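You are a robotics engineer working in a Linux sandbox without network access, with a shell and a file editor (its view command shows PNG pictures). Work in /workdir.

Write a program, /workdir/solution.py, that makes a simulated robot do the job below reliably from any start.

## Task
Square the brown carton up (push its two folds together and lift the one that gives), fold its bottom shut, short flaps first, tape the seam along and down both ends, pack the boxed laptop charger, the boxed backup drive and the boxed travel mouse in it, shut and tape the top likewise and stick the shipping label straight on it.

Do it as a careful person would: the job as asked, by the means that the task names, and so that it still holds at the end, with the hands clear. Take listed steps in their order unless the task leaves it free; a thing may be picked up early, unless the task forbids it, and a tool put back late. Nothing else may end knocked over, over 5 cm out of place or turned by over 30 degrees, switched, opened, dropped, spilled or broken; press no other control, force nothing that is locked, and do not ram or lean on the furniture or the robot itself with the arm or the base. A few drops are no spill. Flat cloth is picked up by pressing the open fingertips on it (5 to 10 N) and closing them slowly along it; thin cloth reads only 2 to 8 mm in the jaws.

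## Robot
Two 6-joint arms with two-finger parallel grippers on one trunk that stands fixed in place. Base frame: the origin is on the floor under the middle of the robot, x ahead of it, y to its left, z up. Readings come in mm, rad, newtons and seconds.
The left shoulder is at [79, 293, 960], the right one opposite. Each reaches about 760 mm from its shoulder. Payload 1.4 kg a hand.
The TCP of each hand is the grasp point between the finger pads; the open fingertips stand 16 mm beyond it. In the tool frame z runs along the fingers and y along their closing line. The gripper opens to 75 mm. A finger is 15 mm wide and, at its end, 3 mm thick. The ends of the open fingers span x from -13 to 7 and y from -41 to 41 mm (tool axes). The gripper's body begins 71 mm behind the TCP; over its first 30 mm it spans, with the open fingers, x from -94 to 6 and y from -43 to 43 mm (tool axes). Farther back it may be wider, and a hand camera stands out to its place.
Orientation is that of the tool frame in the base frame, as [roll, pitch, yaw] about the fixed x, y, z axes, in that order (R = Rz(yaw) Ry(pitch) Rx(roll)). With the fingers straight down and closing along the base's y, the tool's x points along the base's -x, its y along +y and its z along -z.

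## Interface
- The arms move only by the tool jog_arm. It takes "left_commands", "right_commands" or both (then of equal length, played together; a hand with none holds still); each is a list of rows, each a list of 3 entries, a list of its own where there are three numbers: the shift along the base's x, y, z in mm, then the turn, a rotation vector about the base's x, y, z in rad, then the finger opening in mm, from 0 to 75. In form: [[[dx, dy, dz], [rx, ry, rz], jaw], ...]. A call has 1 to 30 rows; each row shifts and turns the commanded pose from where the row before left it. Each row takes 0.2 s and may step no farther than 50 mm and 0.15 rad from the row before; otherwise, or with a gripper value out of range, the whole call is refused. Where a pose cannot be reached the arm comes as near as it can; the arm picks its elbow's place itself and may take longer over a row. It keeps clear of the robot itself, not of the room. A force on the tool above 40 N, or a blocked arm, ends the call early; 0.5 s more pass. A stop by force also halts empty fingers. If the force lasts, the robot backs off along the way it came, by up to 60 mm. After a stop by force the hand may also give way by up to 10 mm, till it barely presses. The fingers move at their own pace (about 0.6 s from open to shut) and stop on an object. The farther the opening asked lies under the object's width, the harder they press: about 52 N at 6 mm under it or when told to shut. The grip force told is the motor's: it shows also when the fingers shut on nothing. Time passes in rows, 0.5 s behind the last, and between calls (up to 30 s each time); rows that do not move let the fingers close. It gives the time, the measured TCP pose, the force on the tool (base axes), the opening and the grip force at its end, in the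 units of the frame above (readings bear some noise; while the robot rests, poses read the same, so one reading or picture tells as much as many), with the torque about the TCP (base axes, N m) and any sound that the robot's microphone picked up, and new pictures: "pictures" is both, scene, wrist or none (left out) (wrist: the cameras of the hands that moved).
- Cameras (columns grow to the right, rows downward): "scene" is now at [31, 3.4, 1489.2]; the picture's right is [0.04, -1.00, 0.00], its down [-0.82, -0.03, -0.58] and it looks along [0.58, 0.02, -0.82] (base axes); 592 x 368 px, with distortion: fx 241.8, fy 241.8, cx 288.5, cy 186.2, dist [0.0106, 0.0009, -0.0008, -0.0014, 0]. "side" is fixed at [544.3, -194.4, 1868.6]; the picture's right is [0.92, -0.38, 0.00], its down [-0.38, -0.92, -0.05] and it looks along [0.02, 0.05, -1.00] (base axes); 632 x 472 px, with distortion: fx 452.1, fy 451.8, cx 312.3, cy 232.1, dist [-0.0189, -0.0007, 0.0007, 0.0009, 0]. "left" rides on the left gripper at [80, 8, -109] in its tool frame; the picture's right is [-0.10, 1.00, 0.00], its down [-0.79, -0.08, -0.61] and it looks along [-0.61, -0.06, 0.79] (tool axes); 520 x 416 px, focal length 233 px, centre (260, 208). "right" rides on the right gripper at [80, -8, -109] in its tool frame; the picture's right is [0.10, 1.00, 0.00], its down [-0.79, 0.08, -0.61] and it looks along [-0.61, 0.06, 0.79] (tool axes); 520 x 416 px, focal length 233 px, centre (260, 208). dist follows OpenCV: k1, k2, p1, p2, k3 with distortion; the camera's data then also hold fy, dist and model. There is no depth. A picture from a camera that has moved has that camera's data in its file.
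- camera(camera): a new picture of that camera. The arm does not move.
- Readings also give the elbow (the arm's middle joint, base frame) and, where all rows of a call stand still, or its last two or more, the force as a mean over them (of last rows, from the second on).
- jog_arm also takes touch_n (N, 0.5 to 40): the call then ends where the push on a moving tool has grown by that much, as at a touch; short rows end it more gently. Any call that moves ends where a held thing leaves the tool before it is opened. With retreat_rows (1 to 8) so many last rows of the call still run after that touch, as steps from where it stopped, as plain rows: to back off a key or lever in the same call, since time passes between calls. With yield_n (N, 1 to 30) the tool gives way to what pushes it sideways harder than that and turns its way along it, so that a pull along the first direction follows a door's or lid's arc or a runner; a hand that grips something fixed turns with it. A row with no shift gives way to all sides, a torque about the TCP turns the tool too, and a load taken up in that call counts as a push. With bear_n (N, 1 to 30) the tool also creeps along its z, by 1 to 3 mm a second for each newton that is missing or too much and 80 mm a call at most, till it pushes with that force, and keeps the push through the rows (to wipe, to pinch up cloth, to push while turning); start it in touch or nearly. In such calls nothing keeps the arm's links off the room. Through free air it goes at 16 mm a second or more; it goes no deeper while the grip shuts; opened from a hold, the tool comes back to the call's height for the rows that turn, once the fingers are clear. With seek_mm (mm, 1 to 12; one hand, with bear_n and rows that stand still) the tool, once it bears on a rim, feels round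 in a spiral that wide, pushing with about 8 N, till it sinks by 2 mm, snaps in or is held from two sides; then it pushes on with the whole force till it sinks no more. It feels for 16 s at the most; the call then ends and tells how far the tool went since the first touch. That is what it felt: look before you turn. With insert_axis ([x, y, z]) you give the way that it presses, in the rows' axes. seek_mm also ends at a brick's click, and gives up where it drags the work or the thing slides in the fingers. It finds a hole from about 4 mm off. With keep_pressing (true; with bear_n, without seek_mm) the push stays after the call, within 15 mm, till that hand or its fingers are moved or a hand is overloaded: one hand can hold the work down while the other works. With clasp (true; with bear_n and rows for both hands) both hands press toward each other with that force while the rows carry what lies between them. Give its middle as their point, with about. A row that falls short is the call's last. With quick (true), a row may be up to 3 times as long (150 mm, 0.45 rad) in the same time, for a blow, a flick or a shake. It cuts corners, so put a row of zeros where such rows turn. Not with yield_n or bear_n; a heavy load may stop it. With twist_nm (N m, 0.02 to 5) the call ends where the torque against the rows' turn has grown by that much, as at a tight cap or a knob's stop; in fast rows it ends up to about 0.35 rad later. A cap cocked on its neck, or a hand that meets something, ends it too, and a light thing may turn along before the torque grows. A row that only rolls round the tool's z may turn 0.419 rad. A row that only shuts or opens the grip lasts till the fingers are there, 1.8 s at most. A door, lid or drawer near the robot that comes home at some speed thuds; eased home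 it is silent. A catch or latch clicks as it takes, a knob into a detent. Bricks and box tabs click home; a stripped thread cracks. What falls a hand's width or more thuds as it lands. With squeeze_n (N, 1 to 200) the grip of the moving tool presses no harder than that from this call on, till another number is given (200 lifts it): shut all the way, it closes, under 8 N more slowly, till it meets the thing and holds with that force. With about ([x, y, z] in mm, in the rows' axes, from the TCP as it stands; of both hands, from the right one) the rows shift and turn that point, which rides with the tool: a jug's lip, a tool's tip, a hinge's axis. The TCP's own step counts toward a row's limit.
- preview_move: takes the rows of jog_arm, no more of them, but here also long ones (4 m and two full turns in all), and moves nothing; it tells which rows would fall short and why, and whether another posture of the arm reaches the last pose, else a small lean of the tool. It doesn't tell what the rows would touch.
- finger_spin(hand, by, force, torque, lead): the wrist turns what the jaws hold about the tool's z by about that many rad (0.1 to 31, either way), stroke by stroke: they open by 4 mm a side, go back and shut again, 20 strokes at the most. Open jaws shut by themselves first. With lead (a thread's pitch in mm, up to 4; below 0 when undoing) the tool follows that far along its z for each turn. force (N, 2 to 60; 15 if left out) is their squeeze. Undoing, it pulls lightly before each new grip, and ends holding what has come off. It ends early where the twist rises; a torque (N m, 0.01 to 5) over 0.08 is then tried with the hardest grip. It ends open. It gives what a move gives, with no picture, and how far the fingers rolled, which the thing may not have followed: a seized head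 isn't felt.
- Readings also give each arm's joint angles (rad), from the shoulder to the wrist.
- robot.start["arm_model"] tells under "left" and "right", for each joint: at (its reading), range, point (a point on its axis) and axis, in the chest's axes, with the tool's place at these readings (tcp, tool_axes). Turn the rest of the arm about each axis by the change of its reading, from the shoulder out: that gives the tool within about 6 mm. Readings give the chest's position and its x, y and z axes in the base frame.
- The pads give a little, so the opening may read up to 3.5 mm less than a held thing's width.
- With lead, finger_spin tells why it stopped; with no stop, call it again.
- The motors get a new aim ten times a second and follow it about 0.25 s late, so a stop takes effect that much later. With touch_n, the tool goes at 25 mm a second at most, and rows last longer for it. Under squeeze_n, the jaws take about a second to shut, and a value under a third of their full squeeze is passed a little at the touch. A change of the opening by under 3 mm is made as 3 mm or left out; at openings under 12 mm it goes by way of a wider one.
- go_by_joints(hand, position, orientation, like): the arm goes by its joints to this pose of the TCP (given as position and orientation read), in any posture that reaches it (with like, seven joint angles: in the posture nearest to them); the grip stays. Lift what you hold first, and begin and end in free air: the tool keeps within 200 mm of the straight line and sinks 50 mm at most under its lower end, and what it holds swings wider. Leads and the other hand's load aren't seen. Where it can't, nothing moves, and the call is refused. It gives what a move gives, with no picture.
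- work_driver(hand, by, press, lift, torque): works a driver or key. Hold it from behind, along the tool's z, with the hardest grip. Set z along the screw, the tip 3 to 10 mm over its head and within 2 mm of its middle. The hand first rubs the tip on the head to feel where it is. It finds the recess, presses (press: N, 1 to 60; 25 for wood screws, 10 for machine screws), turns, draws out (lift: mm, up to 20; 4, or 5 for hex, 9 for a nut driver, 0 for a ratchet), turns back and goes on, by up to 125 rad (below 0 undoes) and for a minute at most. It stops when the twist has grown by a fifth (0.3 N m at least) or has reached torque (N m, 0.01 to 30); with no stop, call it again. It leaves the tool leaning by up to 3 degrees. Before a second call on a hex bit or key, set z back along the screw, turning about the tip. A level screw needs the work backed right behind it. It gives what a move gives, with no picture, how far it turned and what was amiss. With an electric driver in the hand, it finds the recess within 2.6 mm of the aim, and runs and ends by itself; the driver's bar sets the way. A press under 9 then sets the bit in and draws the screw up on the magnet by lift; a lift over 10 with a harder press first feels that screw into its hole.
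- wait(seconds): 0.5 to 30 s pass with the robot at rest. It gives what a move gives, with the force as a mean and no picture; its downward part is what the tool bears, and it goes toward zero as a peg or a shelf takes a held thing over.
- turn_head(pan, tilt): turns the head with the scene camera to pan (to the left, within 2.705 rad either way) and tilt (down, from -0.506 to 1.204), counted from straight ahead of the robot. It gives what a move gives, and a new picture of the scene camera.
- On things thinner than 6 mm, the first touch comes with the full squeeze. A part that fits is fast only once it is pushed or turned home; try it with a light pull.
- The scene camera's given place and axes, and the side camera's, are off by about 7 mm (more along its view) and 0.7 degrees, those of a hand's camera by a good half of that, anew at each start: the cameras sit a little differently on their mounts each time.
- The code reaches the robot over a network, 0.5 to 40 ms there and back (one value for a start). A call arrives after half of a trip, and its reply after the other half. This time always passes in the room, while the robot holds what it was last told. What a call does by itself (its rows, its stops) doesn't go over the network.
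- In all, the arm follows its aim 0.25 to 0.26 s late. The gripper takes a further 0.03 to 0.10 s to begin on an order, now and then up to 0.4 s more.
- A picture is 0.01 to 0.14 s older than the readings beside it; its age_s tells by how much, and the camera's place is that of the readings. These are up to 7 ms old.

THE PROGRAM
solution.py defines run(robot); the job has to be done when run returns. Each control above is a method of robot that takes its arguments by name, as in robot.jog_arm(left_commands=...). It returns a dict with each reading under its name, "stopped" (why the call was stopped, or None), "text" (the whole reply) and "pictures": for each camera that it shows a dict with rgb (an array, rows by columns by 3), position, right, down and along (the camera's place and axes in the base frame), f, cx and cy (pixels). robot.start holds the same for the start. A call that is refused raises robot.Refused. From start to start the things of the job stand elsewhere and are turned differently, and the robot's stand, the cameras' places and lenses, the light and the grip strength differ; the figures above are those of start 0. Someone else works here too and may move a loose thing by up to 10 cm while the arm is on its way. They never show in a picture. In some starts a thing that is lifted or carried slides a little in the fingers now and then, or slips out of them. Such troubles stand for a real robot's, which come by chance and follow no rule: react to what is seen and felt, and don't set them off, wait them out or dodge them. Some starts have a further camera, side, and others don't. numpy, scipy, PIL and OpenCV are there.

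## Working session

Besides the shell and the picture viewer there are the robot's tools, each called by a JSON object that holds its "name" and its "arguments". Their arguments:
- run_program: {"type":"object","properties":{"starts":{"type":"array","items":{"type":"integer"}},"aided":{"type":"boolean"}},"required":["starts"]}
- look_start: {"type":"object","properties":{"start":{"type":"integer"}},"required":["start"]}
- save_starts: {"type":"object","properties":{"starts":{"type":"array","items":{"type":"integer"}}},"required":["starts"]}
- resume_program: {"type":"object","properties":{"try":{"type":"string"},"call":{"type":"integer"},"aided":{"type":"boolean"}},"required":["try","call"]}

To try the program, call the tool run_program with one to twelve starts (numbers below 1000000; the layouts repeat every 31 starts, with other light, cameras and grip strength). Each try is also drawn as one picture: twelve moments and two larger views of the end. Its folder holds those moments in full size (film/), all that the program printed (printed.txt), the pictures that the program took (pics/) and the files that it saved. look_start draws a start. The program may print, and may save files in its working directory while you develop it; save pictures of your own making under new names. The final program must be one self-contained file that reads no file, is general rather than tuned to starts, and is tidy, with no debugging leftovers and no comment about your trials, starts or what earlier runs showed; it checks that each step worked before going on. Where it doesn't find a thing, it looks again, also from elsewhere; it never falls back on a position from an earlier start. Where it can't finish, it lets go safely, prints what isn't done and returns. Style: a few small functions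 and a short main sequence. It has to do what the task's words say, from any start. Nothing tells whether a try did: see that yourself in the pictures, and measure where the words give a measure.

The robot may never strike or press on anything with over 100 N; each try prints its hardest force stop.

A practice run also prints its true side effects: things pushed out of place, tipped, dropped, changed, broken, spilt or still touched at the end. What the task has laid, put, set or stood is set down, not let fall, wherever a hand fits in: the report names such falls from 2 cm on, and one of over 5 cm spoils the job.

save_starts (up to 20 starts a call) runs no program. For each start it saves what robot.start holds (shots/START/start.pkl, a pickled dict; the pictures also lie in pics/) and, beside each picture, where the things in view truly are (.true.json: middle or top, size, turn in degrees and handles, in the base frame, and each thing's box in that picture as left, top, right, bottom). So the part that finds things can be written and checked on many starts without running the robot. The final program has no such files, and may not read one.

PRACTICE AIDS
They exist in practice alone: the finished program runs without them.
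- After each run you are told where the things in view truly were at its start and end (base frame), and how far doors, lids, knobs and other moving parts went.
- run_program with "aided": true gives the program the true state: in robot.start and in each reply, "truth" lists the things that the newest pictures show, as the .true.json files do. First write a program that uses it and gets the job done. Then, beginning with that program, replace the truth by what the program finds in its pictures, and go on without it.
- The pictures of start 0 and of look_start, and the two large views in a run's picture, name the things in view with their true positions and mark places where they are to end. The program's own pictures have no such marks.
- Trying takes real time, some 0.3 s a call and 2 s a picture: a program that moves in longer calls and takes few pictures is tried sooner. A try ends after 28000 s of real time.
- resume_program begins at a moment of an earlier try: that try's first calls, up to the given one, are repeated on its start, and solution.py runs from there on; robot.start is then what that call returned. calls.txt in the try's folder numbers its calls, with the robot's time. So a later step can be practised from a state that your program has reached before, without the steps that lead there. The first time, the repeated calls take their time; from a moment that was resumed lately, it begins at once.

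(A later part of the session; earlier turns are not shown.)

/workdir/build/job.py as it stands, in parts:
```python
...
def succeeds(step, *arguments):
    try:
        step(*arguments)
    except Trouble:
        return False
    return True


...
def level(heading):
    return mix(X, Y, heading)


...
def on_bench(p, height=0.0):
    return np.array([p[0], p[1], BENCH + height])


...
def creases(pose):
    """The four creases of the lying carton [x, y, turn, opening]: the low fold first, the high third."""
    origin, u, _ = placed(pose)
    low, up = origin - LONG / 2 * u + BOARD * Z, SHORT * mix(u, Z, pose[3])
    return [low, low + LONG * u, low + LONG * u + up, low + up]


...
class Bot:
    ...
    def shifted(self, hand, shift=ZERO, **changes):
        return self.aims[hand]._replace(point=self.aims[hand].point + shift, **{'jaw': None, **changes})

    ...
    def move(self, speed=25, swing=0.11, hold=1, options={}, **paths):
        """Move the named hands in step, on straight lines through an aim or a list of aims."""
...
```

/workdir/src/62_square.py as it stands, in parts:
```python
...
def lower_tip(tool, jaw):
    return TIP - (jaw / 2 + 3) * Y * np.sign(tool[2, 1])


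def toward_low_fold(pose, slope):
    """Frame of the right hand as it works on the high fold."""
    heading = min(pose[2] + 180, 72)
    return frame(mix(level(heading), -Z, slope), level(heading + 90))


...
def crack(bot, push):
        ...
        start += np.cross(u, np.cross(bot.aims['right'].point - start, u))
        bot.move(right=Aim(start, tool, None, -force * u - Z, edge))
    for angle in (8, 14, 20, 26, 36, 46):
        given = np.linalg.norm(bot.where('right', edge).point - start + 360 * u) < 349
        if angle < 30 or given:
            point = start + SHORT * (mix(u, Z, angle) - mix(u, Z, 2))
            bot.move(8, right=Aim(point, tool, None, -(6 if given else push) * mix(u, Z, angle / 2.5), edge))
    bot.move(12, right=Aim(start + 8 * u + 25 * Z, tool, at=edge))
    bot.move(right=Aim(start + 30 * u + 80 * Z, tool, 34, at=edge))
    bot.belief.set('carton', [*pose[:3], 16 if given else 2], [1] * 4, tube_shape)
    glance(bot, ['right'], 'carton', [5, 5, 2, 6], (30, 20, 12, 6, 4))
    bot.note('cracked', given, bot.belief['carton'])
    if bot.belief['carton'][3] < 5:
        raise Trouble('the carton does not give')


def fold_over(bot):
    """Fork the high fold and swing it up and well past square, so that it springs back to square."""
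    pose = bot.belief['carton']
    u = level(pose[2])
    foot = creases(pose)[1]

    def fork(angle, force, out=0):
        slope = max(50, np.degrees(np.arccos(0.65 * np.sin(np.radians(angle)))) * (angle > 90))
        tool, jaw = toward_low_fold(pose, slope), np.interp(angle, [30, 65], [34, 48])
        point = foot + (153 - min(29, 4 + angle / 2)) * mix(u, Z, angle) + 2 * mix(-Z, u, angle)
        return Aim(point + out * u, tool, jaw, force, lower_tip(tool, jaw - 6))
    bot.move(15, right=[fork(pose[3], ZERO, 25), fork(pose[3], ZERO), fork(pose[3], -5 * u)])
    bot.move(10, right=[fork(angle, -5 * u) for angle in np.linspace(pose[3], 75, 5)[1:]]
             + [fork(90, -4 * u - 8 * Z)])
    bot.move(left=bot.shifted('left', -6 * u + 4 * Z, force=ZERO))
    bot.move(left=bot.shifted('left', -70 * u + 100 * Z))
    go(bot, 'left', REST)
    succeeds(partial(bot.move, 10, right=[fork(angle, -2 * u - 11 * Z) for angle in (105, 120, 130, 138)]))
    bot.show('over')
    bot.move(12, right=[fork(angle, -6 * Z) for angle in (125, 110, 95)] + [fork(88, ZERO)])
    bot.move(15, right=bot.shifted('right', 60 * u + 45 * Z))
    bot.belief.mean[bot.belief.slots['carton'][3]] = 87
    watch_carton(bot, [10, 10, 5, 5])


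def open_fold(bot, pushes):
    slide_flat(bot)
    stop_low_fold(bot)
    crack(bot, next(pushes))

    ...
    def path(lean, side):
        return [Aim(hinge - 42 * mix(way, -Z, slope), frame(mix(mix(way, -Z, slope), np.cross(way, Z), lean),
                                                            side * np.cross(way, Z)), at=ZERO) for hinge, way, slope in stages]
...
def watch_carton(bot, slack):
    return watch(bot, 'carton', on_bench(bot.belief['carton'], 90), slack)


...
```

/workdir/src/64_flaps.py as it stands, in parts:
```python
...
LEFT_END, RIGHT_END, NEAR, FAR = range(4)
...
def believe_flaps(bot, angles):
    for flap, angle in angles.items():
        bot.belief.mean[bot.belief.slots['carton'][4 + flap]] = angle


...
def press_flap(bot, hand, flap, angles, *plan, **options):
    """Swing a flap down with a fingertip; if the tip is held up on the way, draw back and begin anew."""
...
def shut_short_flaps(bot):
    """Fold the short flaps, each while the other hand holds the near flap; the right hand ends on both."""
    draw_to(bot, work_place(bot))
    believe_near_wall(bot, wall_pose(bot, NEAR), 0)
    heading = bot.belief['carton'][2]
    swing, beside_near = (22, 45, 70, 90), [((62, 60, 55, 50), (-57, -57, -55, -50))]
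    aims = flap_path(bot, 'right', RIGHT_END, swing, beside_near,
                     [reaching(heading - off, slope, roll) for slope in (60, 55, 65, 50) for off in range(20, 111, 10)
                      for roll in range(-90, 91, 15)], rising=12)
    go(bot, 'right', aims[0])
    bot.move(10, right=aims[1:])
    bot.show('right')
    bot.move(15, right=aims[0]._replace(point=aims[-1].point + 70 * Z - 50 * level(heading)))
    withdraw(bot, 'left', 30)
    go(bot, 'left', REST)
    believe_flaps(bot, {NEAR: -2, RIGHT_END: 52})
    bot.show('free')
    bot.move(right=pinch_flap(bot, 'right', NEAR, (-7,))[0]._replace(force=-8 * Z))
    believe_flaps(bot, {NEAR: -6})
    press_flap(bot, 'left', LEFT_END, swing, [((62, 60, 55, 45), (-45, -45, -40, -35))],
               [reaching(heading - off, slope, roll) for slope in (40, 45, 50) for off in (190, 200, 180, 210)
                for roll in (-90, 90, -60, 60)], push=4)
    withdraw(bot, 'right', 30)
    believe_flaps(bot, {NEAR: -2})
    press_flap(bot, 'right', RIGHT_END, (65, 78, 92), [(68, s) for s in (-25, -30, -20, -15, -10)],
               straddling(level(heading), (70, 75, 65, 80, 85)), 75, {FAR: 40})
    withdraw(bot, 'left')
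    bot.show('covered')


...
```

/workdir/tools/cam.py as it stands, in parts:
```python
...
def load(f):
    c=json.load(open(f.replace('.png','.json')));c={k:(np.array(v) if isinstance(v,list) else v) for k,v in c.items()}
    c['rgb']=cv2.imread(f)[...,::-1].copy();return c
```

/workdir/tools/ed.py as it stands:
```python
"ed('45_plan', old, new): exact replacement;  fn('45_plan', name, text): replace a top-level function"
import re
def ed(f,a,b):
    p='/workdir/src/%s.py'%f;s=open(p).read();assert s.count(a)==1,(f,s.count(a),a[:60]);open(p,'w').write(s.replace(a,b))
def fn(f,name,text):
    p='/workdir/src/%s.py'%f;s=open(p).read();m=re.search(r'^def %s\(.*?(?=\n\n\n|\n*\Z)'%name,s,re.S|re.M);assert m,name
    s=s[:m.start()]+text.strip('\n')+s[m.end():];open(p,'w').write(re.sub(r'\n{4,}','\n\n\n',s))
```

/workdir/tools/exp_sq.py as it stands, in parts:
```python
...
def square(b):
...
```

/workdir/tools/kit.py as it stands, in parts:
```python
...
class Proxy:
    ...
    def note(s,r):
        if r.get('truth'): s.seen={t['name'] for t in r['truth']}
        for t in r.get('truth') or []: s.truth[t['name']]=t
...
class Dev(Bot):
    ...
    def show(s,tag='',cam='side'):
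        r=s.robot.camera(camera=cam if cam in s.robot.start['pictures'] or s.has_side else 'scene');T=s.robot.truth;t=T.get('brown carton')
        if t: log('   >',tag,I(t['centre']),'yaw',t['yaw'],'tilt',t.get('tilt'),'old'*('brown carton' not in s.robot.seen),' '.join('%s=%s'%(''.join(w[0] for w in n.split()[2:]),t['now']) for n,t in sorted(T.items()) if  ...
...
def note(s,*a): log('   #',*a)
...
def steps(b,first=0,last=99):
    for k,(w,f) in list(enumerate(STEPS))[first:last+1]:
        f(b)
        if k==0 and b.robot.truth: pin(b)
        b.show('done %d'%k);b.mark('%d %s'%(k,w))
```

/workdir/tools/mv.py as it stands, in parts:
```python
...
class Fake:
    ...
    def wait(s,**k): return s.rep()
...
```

```bash
cd /workdir; for s in 0 3 5 6 9 10 11 19 30; do echo == $s; sed -n '/MARK 2/,/MARK 3/p' runs/110_start$s/log.txt | grep -E "^   > (right|free|left|covered)|shut_shor" | cut -c1-150 | sed -E 's/ +/ /g' | head -7| cut -c1-110; done
```

```text
== 0
shut_shor:1530 338 r [ 464 -245 911] e [1 4 6] [0 0 0] F [ 0 0 14] g0 
 > right [ 405 -222 861] yaw -48.0 tilt 88 bbf=-6.7 fbf=-6.5 lw=87.2 rbf=84.4 
shut_shor:1532 340 r [ 497 -289 976] e [ 2 -2 1] [-1 0 -1] F [-1 0 -1] g0 
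 > free [ 404 -223 861] yaw -48.0 tilt 90 bbf=-6.7 lw=82.7 rbf=41.9 
shut_shor:1537 361 r [ 455 -296 963] e [-2 -1 -1] [-1 1 0] F [-1 0 13] g2 
 > left [ 409 -232 861] yaw -49.0 tilt 90 bbf=-8.0 fbf=-6.3 lbf=71.9 lw=85.7 rbf=41.7 
 > right [ 405 -228 861] yaw -49.0 tilt 90 bbf=-8.0 lbf=87.0 lw=87.5 rbf=91.5 
== 3
shut_shor:1530 355 r [ 460 -245 914] e [1 0 9] [ 0 -1 0] F [ 2 1 17] g0 
 > right [ 401 -223 861] yaw -49.0 tilt 89 bbf=-8.1 fbf=-7.8 lw=86.9 rbf=82.3 
shut_shor:1532 357 r [ 493 -284 977] e [ 1 -1 2] [ 0 -1 0] F [-2 0 0] g0 
 > free [ 399 -225 861] yaw -48.0 tilt 90 bbf=-8.1 lw=80.9 rbf=40.1 
shut_shor:1537 377 r [ 458 -300 967] e [-2 1 2] [-1 0 0] F [ 0 0 16] g2 
 > left [ 405 -232 861] yaw -49.0 tilt 90 bbf=-9.1 fbf=-7.2 lbf=70.0 lw=85.2 rbf=40.0 
 > right [ 401 -229 861] yaw -49.0 tilt 90 bbf=-9.1 lbf=85.8 lw=87.4 rbf=90.4 
== 5
shut_shor:1530 318 r [ 466 -250 911] e [2 1 6] [ 0 -1 0] F [ 1 -1 17] g0 
 > right [ 408 -224 861] yaw -48.0 tilt 88 bbf=-5.2 fbf=-6.0 lw=87.2 rbf=83.4 
shut_shor:1532 320 r [ 500 -288 975] e [3 0 0] [-1 0 0] F [-3 1 0] g0 
 > free [ 408 -225 861] yaw -48.0 tilt 90 bbf=-5.3 lw=83.0 rbf=41.5 
shut_shor:1537 340 r [ 455 -296 963] e [-2 2 -1] [-1 0 0] F [-2 1 14] g3 
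 > left [ 414 -236 861] yaw -48.0 tilt 90 bbf=-8.2 fbf=-6.3 lbf=67.9 lw=85.1 rbf=41.4 
 > right [ 412 -234 861] yaw -48.0 tilt 90 bbf=-8.2 lbf=86.2 lw=87.4 rbf=93.5 
== 6
shut_shor:1530 318 r [ 456 -248 908] e [-5 1 3] [0 1 0] F [0 0 8] g0 
 > right [ 402 -223 861] yaw -49.0 tilt 88 bbf=-5.8 fbf=-6.8 ftf=-1.6 lw=87.4 rbf=86.6 
shut_shor:1532 319 r [ 495 -288 976] e [ 1 -1 1] [-1 0 -1] F [-2 0 -2] g0 
 > free [ 400 -224 861] yaw -49.0 tilt 90 bbf=-5.9 lw=82.2 rbf=42.3 
shut_shor:1537 340 r [ 451 -298 966] e [-3 0 2] [-1 0 0] F [-1 0 12] g2 
 > left [ 401 -228 861] yaw -49.0 tilt 90 bbf=-8.2 fbf=-7.0 lbf=76.6 lw=86.2 rbf=42.2 
 > right [ 398 -227 861] yaw -50.0 tilt 90 bbf=-8.2 lbf=90.6 lw=87.4 rbf=91.2 
== 9
shut_shor:1530 339 r [ 461 -247 910] e [-2 0 5] [0 0 0] F [ 1 -1 14] g0 
 > right [ 404 -223 861] yaw -49.0 tilt 88 bbf=-4.6 fbf=-6.0 lw=87.3 rbf=84.9 
shut_shor:1532 341 r [ 499 -284 978] e [3 0 3] [-1 -1 -1] F [-1 1 0] g0 
 > free [ 402 -224 861] yaw -49.0 tilt 90 bbf=-4.9 lw=82.2 rbf=42.3 
shut_shor:1537 362 r [ 453 -299 966] e [-3 -2 1] [-1 1 0] F [-1 2 14] g3 
 > left [ 405 -235 861] yaw -49.0 tilt 90 bbf=-7.6 fbf=-6.4 lbf=77.4 lw=86.4 rbf=42.1 
 > right [ 402 -234 861] yaw -50.0 tilt 90 bbf=-7.6 lbf=92.7 lw=87.4 rbf=93.2 
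== 10
shut_shor:1530 336 r [ 460 -246 909] e [-1 -1 4] [0 0 0] F [ 3 0 14] g0 
 > right [ 405 -222 861] yaw -48.0 tilt 88 bbf=-6.0 fbf=-6.2 lw=87.4 rbf=86.4 
shut_shor:1532 338 r [ 495 -285 974] e [ 0 -3 -1] [-1 0 0] F [-2 0 0] g0 
 > free [ 404 -222 861] yaw -48.0 tilt 90 bbf=-6.0 lw=83.4 rbf=42.4 
shut_shor:1537 358 r [ 454 -296 964] e [-2 -2 0] [-1 0 0] F [ 0 0 14] g3 
 > left [ 405 -229 861] yaw -49.0 tilt 90 bbf=-7.6 fbf=-6.6 lbf=77.4 lw=86.4 rbf=42.3 
 > right [ 402 -227 861] yaw -49.0 tilt 90 bbf=-7.6 lbf=87.6 lw=87.4 rbf=92.7 
== 11
shut_shor:1530 291 r [ 457 -252 914] e [-7 1 9] [ 1 1 -1] F [ 2 1 17] g0 
 > right [ 402 -224 861] yaw -49.0 tilt 89 bbf=-8.6 fbf=-7.6 lw=86.4 rbf=79.3 
shut_shor:1532 293 r [ 498 -293 975] e [ 2 -3 0] [-1 0 0] F [-3 1 -2] g0 
 > free [ 401 -225 861] yaw -50.0 tilt 90 bbf=-7.8 lw=80.6 rbf=38.9 
shut_shor:1537 314 r [ 455 -302 966] e [-1 -1 2] [-1 0 0] F [-1 1 15] g2 
 > left [ 405 -239 861] yaw -49.0 tilt 90 bbf=-7.8 fbf=-7.4 lbf=45.6 lw=79.6 rbf=38.7 
 > right [ 399 -234 861] yaw -50.0 tilt 90 bbf=-7.8 lbf=87.4 lw=87.4 rbf=91.5 
== 19
shut_shor:1530 360 r [ 462 -249 910] e [-1 1 5] [1 0 0] F [ 2 1 10] g0 
 > right [ 407 -222 861] yaw -48.0 tilt 89 bbf=-7.2 fbf=-6.6 lw=87.2 rbf=85.1 
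shut_shor:1532 362 r [ 496 -291 976] e [ 1 -3 1] [-1 -1 -1] F [-2 0 -1] g0 
 > free [ 406 -222 861] yaw -47.0 tilt 90 bbf=-7.2 lw=83.4 rbf=41.4 
shut_shor:1537 382 r [ 459 -297 966] e [ 0 -1 2] [-1 0 0] F [-1 1 15] g3 
 > left [ 412 -229 861] yaw -48.0 tilt 90 bbf=-7.9 fbf=-6.8 lbf=76.6 lw=86.2 rbf=41.2 
 > right [ 408 -229 861] yaw -49.0 tilt 90 bbf=-7.9 lbf=94.4 lw=87.4 rbf=95.1 
== 30
shut_shor:1530 305 r [ 456 -248 914] e [-5 3 9] [ 1 1 -1] F [ 1 2 12] g0 
 > right [ 408 -222 861] yaw -48.0 tilt 89 bbf=-6.7 fbf=-7.8 lw=87.0 rbf=82.0 
shut_shor:1532 307 r [ 497 -291 976] e [ 3 -2 1] [-1 0 0] F [-2 1 -1] g0 
 > free [ 406 -224 861] yaw -48.0 tilt 90 bbf=-6.7 lw=82.0 rbf=40.1 
shut_shor:1537 327 r [ 456 -297 968] e [2 0 3] [-1 0 0] F [ 0 0 16] g2 
 > left [ 412 -230 861] yaw -49.0 tilt 90 bbf=-8.2 fbf=-6.8 lbf=72.1 lw=85.6 rbf=40.0 
 > right [ 408 -228 861] yaw -50.0 tilt 90 bbf=-8.2 lbf=87.1 lw=87.4 rbf=91.7 
```

```bash
cd /workdir && for s in 110_start0 110_start3 110_start5 110_start6 110_start9 110_start10 110_start11 110_start19 110_start30 112_start13; do echo == $s $(grep -E "> (over|done 1|done 2)" runs/$s/log.txt | sed -E 's/.*> (over|done .).*lw=([0-9.]+).*/\1 \2;/') $(sed -n '/MARK 1/,/MARK 3/p' runs/$s/log.txt | grep "# fit" | sed -E 's/.*\[(.*)\].*/\1/' | awk '{print $4, "R"$6";"}'); done
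```

```text
== 110_start0 over 135.0; done 1 78.2; done 2 70.5; -18.9 R0.6; -19. R-0.; -16.6 R-3.; -5.4 R51.9; -6.4 R42.9; -3.3 R38.5;
== 110_start3 over 135.0; done 1 78.0; done 2 70.9; -18.5 R0.9; -18.6 R0.; -17.2 R-3.; -4.8 R51.9; -8.7 R58.; -3.1 R56.4;
== 110_start5 over 135.0; done 1 78.0; done 2 70.2; -19.2 R0.3; -19.6 R-0.2; -12.9 R-3.2; -5.5 R51.8; -7.3 R51.8; -3.8 R43.3;
== 110_start6 over 135.0; done 1 77.9; done 2 70.3; done 1 87.8; > done 11 [ 518 -106 787] yaw -50.0 tilt 90 > done 12 [ 518 -106 787] yaw -50.0 tilt 90 -19.2 R-0.3; -19.1 R-0.1; -15.3 R-3.; -6.7 R47.8; -7.6 R42.6; -2.9 R42.3; R; R; 2. R80.; R; R;
== 110_start9 over 135.0; done 1 77.7; done 2 70.2; done 1 87.4; > done 11 [ 519 -116 787] yaw -50.0 tilt 90 > done 12 [ 519 -116 787] yaw -50.0 tilt 90 -19.4 R-0.2; -19.2 R0.4; -17.3 R-6.; -6. R53.3; -6.2 R57.7; -2.7 R57.7; R; R; 2.7 R80.3; R; R;
== 110_start10 over 135.0; done 1 79.7; done 2 70.6; done 1 87.4; > done 11 [ 517 -113 787] yaw -49.0 tilt 90 > done 12 [ 517 -113 787] yaw -49.0 tilt 90 -18.7 R0.6; -18.9 R0.2; -14.9 R-3.9; -5.6 R52.1; -6.7 R51.; -2.8 R48.2; R; R; 2.8 R80.3; R; R;
== 110_start11 over 135.0; done 1 78.4; done 2 70.3; done 1 87.8; > done 11 [ 517 -105 787] yaw -50.0 tilt 90 > done 12 [ 517 -105 787] yaw -50.0 tilt 90 -19.1 R-0.3; -18.7 R-0.2; -12.9 R-0.9; -6.9 R51.6; -9.4 R39.1; -2.9 R36.9; R; R; 2.8 R79.; R; R;
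== 110_start19 over 135.0; done 1 80.1; done 2 71.0; done 1 87.4; > done 11 [ 525 -112 787] yaw -51.0 tilt 90 > done 12 [ 525 -112 787] yaw -51.0 tilt 90 -18.5 R0.; -17.6 R-1.3; -12.9 R-1.7; -4.1 R51.9; -6.4 R42.1; -2.9 R41.7; R; R; 2.8 R80.8; R; R;
== 110_start30 over 135.0; done 1 78.2; done 2 70.3; done 1 88.7; > done 11 [ 530 -102 787] yaw -51.0 tilt 90 > done 12 [ 530 -102 787] yaw -51.0 tilt 90 -19.2 R0.4; -18.8 R1.; -15.5 R0.2; -6.1 R51.7; -7.7 R51.7; -3.1 R42.2; R; R; 1.4 R78.6; R; R;
== 112_start13 over 135.0; done 1 77.1; done 2 70.1; -19.2 R0.9; -19.3 R1.7; -17.2 R-1.9; -4.1 R51.7; -7.7 R65.2; -9.2 R65.1; -2.7 R62.3;
```

```bash
cd /workdir && python3 - <<'EOF'
import sys; sys.path.insert(0,'tools')
from ed import *
fn('src/62_square.py','fold_over','''def fold_over(bot):
    """Fork the high fold and swing it up and well past square, so that it springs back to square."""
    pose, slope, jaw = bot.belief['carton'], 62, 44
    u, foot, tool = level(pose[2]), creases(pose)[1], toward_low_fold(pose, slope)

    def fork(angle, force, clear=ZERO):
        corner = foot + SHORT * mix(u, Z, angle) + 2 * (u + Z)
        point = corner - jaw * np.cos(np.radians(slope)) * (Z + u / np.tan(np.radians(max(slope, angle))))
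        return Aim(np.maximum(point, on_bench(point, 6)) + clear, tool, jaw, force, lower_tip(tool, jaw - 6))
    bot.move(15, right=[fork(pose[3], ZERO, 30 * u + 40 * Z), fork(pose[3], ZERO, 30 * u + 6 * Z),
                        fork(pose[3], ZERO, 5 * Z)])
    bot.show('forked')
    bot.move(10, right=[fork(angle, -4 * u, 4 * Z) for angle in np.linspace(pose[3], 75, 5)[1:]]
             + [fork(90, -4 * u - 8 * Z)])
    bot.show('up')
    bot.move(left=bot.shifted('left', -6 * u + 4 * Z, force=ZERO))
    bot.move(left=bot.shifted('left', -70 * u + 100 * Z))
    go(bot, 'left', REST)
    succeeds(partial(bot.move, 10, right=[fork(angle, -2 * u - 11 * Z) for angle in (105, 120, 130, 138)]))
    bot.show('over')
    dwell = [0.5, 8, 30][int(abs(bot.robot.start['right_position'][0]) * 10) % 3]  # DEV
    bot.note('dwell', dwell)
    bot.robot.wait(seconds=dwell)  # DEV
    bot.move(12, right=[fork(angle, -6 * Z) for angle in (125, 110, 95)] + [fork(88, ZERO)])
    bot.move(15, right=bot.shifted('right', 60 * u + 45 * Z))
    bot.show('let go')
    bot.belief.mean[bot.belief.slots['carton'][3]] = 87
    watch_carton(bot, [10, 10, 5, 5])
''')
ed('src/64_flaps.py','''    believe_flaps(bot, {NEAR: -2})
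    press_flap(bot, 'right', RIGHT_END, (65, 78, 92), [(68, s) for s in (-25, -30, -20, -15, -10)],''','''    believe_flaps(bot, {NEAR: -2, RIGHT_END: 40})
    press_flap(bot, 'right', RIGHT_END, (52, 65, 78, 92), [((64, 66, 68, 68), s) for s in (-25, -30, -20, -15, -10)],''')
ed('src/64_flaps.py','{NEAR: -2, RIGHT_END: 52}','{NEAR: -2, RIGHT_END: 42}')
ed('src/62_square.py','''    bot.move(right=Aim(start + 30 * u + 80 * Z, tool, 34, at=edge))''','''    bot.move(right=Aim(start + 30 * u + 80 * Z, tool, 44, at=edge))''')
EOF
tools/sol <<'EOF'
steps(b)
EOF
cat tools/g5.py; python3 tools/g5.py "[(462,-170,132),(470,-185,132),(500,-170,132)]" "[167,94.5]" 2>&1 | tail -20 | cut -c1-250
```

```text
import sys; sys.path.insert(0,'/workdir/tools')
from kit import *
explain(6)
for x,y,psi in eval(sys.argv[1]):
  for rm in eval(sys.argv[2]):
    b=dry('108_start2',2);b.belief.set('carton',[x,y,psi,-16*(rm>100),0,0,0,-5],[1]*8,partial(box_shape,rm));b.travel(left=REST,right=REST)
    print(x,y,psi,rm);job.work_place=lambda b:np.array([x,y,psi]);shut_short_flaps(b);shut_long_flaps(b)
   flap_path right (62, 72, -15) ['2:6 [  3   9 -12]~w-3', '3:3 [  3   9 -12]~w-3', '4:-4 [  3  13 -27]~w-3', '5:-5 [  3  18 -41]~w-3', '6:-5 [  3  18 -41]~w-3']
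   pinch_flap right (-33, 64, 16) []
   flap_path left (-48, 40, -90) []
   flap_path right (42, 70, 0) []
   pinch_flap left (-35, 35, 42) ['6:5 [-76  -4 -56]~w-2']
   pinch_flap left (-68, 43, -42) ['6:2 [-23  13 -27]~w-1']
   flap_path left (-48, 40, 0) []
   flap_path right (0, 70, 90) ['6:5 [-60 -58 -88]~w-3', '7:-2 [-64 -33 -81]~w-3t', '8:-2 [-64 -33 -81]~w-3t', '9:-2 [-64 -33 -81]~w-3t']
   flap_path left (-28, 40, 0) []
500 -170 132 94.5
   pinch_flap left (-39, 49, 12) []
   flap_path right (72, 72, 30) ['2:-0 [3 4 3]~w-5t', '4:4 [  3  13 -27]~w-3', '5:1 [  3 -20 -56]~w-3', '6:1 [  3   5 -71]~w-3']
   pinch_flap right (-33, 64, 16) []
   flap_path left (-48, 40, -90) []
   flap_path right (42, 70, 0) []
   pinch_flap left (-35, 35, 42) ['6:5 [-76  -4 -56]~w-2']
   pinch_flap left (-68, 43, -42) ['6:2 [-23  13 -27]~w-1']
   flap_path left (-48, 50, 0) []
   flap_path right (-40, 70, 60) ['8:1 [  86    0 -124]~other[-90  20 -71]']
   flap_path left (-48, 40, 0) ['0:5 [-90 -20 -71]~otherarm6']Traceback (most recent call last):
  File "<stdin>", line 3, in <module>
  File "/workdir/tools/ed.py", line 6, in fn
    p='/workdir/src/%s.py'%f;s=open(p).read();m=re.search(r'^def %s\(.*?(?=\n\n\n|\n*\Z)'%name,s,re.S|re.M);assert m,name
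                               ~~~~^^^
FileNotFoundError: [Errno 2] No such file or directory: '/workdir/src/src/62_square.py.py'
```

```bash
cd /workdir && cat tools/ed.py && python3 - <<'EOF'
import sys; sys.path.insert(0,'tools')
from ed import *
fn('62_square','fold_over','''def fold_over(bot):
    """Fork the high fold and swing it up and well past square, so that it springs back to square."""
    pose, slope, jaw = bot.belief['carton'], 62, 44
    u, foot, tool = level(pose[2]), creases(pose)[1], toward_low_fold(pose, slope)

    def fork(angle, force, clear=ZERO):
        corner = foot + SHORT * mix(u, Z, angle) + 2 * (u + Z)
        point = corner - jaw * np.cos(np.radians(slope)) * (Z + u / np.tan(np.radians(max(slope, angle))))
        return Aim(np.maximum(point, on_bench(point, 6)) + clear, tool, jaw, force, lower_tip(tool, jaw - 6))
    bot.move(15, right=[fork(pose[3], ZERO, 30 * u + 40 * Z), fork(pose[3], ZERO, 30 * u + 6 * Z),
                        fork(pose[3], ZERO, 5 * Z)])
    bot.show('forked')
    bot.move(10, right=[fork(angle, -4 * u, 4 * Z) for angle in np.linspace(pose[3], 75, 5)[1:]]
             + [fork(90, -4 * u - 8 * Z)])
    bot.show('up')
    bot.move(left=bot.shifted('left', -6 * u + 4 * Z, force=ZERO))
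    bot.move(left=bot.shifted('left', -70 * u + 100 * Z))
    go(bot, 'left', REST)
    succeeds(partial(bot.move, 10, right=[fork(angle, -2 * u - 11 * Z) for angle in (105, 120, 130, 138)]))
    bot.show('over')
    dwell = [0.5, 8, 30][int(abs(bot.robot.start['right_position'][0]) * 10) % 3]  # DEV
    bot.note('dwell', dwell)
    bot.robot.wait(seconds=dwell)  # DEV
    bot.move(12, right=[fork(angle, -6 * Z) for angle in (125, 110, 95)] + [fork(88, ZERO)])
    bot.move(15, right=bot.shifted('right', 60 * u + 45 * Z))
    bot.show('let go')
    bot.belief.mean[bot.belief.slots['carton'][3]] = 87
    watch_carton(bot, [10, 10, 5, 5])''')
ed('64_flaps','''    believe_flaps(bot, {NEAR: -2})
    press_flap(bot, 'right', RIGHT_END, (65, 78, 92), [(68, s) for s in (-25, -30, -20, -15, -10)],''','''    believe_flaps(bot, {NEAR: -2, RIGHT_END: 40})
    press_flap(bot, 'right', RIGHT_END, (52, 65, 78, 92), [((64, 66, 68, 68), s) for s in (-25, -30, -20, -15, -10)],''')
ed('64_flaps','{NEAR: -2, RIGHT_END: 52}','{NEAR: -2, RIGHT_END: 42}')
ed('62_square','''    bot.move(right=Aim(start + 30 * u + 80 * Z, tool, 34, at=edge))''','''    bot.move(right=Aim(start + 30 * u + 80 * Z, tool, 44, at=edge))''')
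EOF
tools/sol <<'EOF'
steps(b)
EOF
python3 tools/g5.py "[(462,-170,132),(470,-185,132)]" "[167,94.5]" 2>&1 | grep -A1 "flap_path left (-4., 40, -90\|^4" | cut -c1-200; python3 -c "
import pickle
for s in range(31): print(s, int(abs(pickle.load(open(f'shots/{s}/start.pkl','rb'))['right_position'][0])*10)%3, end='; ')"
```

```text
"ed('45_plan', old, new): exact replacement;  fn('45_plan', name, text): replace a top-level function"
import re
def ed(f,a,b):
    p='/workdir/src/%s.py'%f;s=open(p).read();assert s.count(a)==1,(f,s.count(a),a[:60]);open(p,'w').write(s.replace(a,b))
def fn(f,name,text):
    p='/workdir/src/%s.py'%f;s=open(p).read();m=re.search(r'^def %s\(.*?(?=\n\n\n|\n*\Z)'%name,s,re.S|re.M);assert m,name
    s=s[:m.start()]+text.strip('\n')+s[m.end():];open(p,'w').write(re.sub(r'\n{4,}','\n\n\n',s))
462 -170 132 167
   pinch_flap left (-39, 49, 12) []
--
   flap_path left (-48, 40, -90) []
   flap_path right (42, 70, 0) []
--
462 -170 132 94.5
   pinch_flap left (-39, 49, 12) []
--
   flap_path left (-48, 40, -90) []
   flap_path right (42, 70, 0) []
--
470 -185 132 167
   pinch_flap left (-39, 49, 12) []
--
   flap_path left (-48, 40, -90) []
   flap_path right (42, 70, 0) []
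--
470 -185 132 94.5
   pinch_flap left (-39, 49, 12) []
--
   flap_path left (-48, 40, -90) []
   flap_path right (42, 70, 0) []
0 2; 1 2; 2 0; 3 2; 4 2; 5 2; 6 0; 7 1; 8 1; 9 0; 10 2; 11 0; 12 0; 13 0; 14 1; 15 0; 16 0; 17 2; 18 1; 19 2; 20 1; 21 1; 22 2; 23 0; 24 1; 25 2; 26 1; 27 2; 28 1; 29 0; 30 2; 
```

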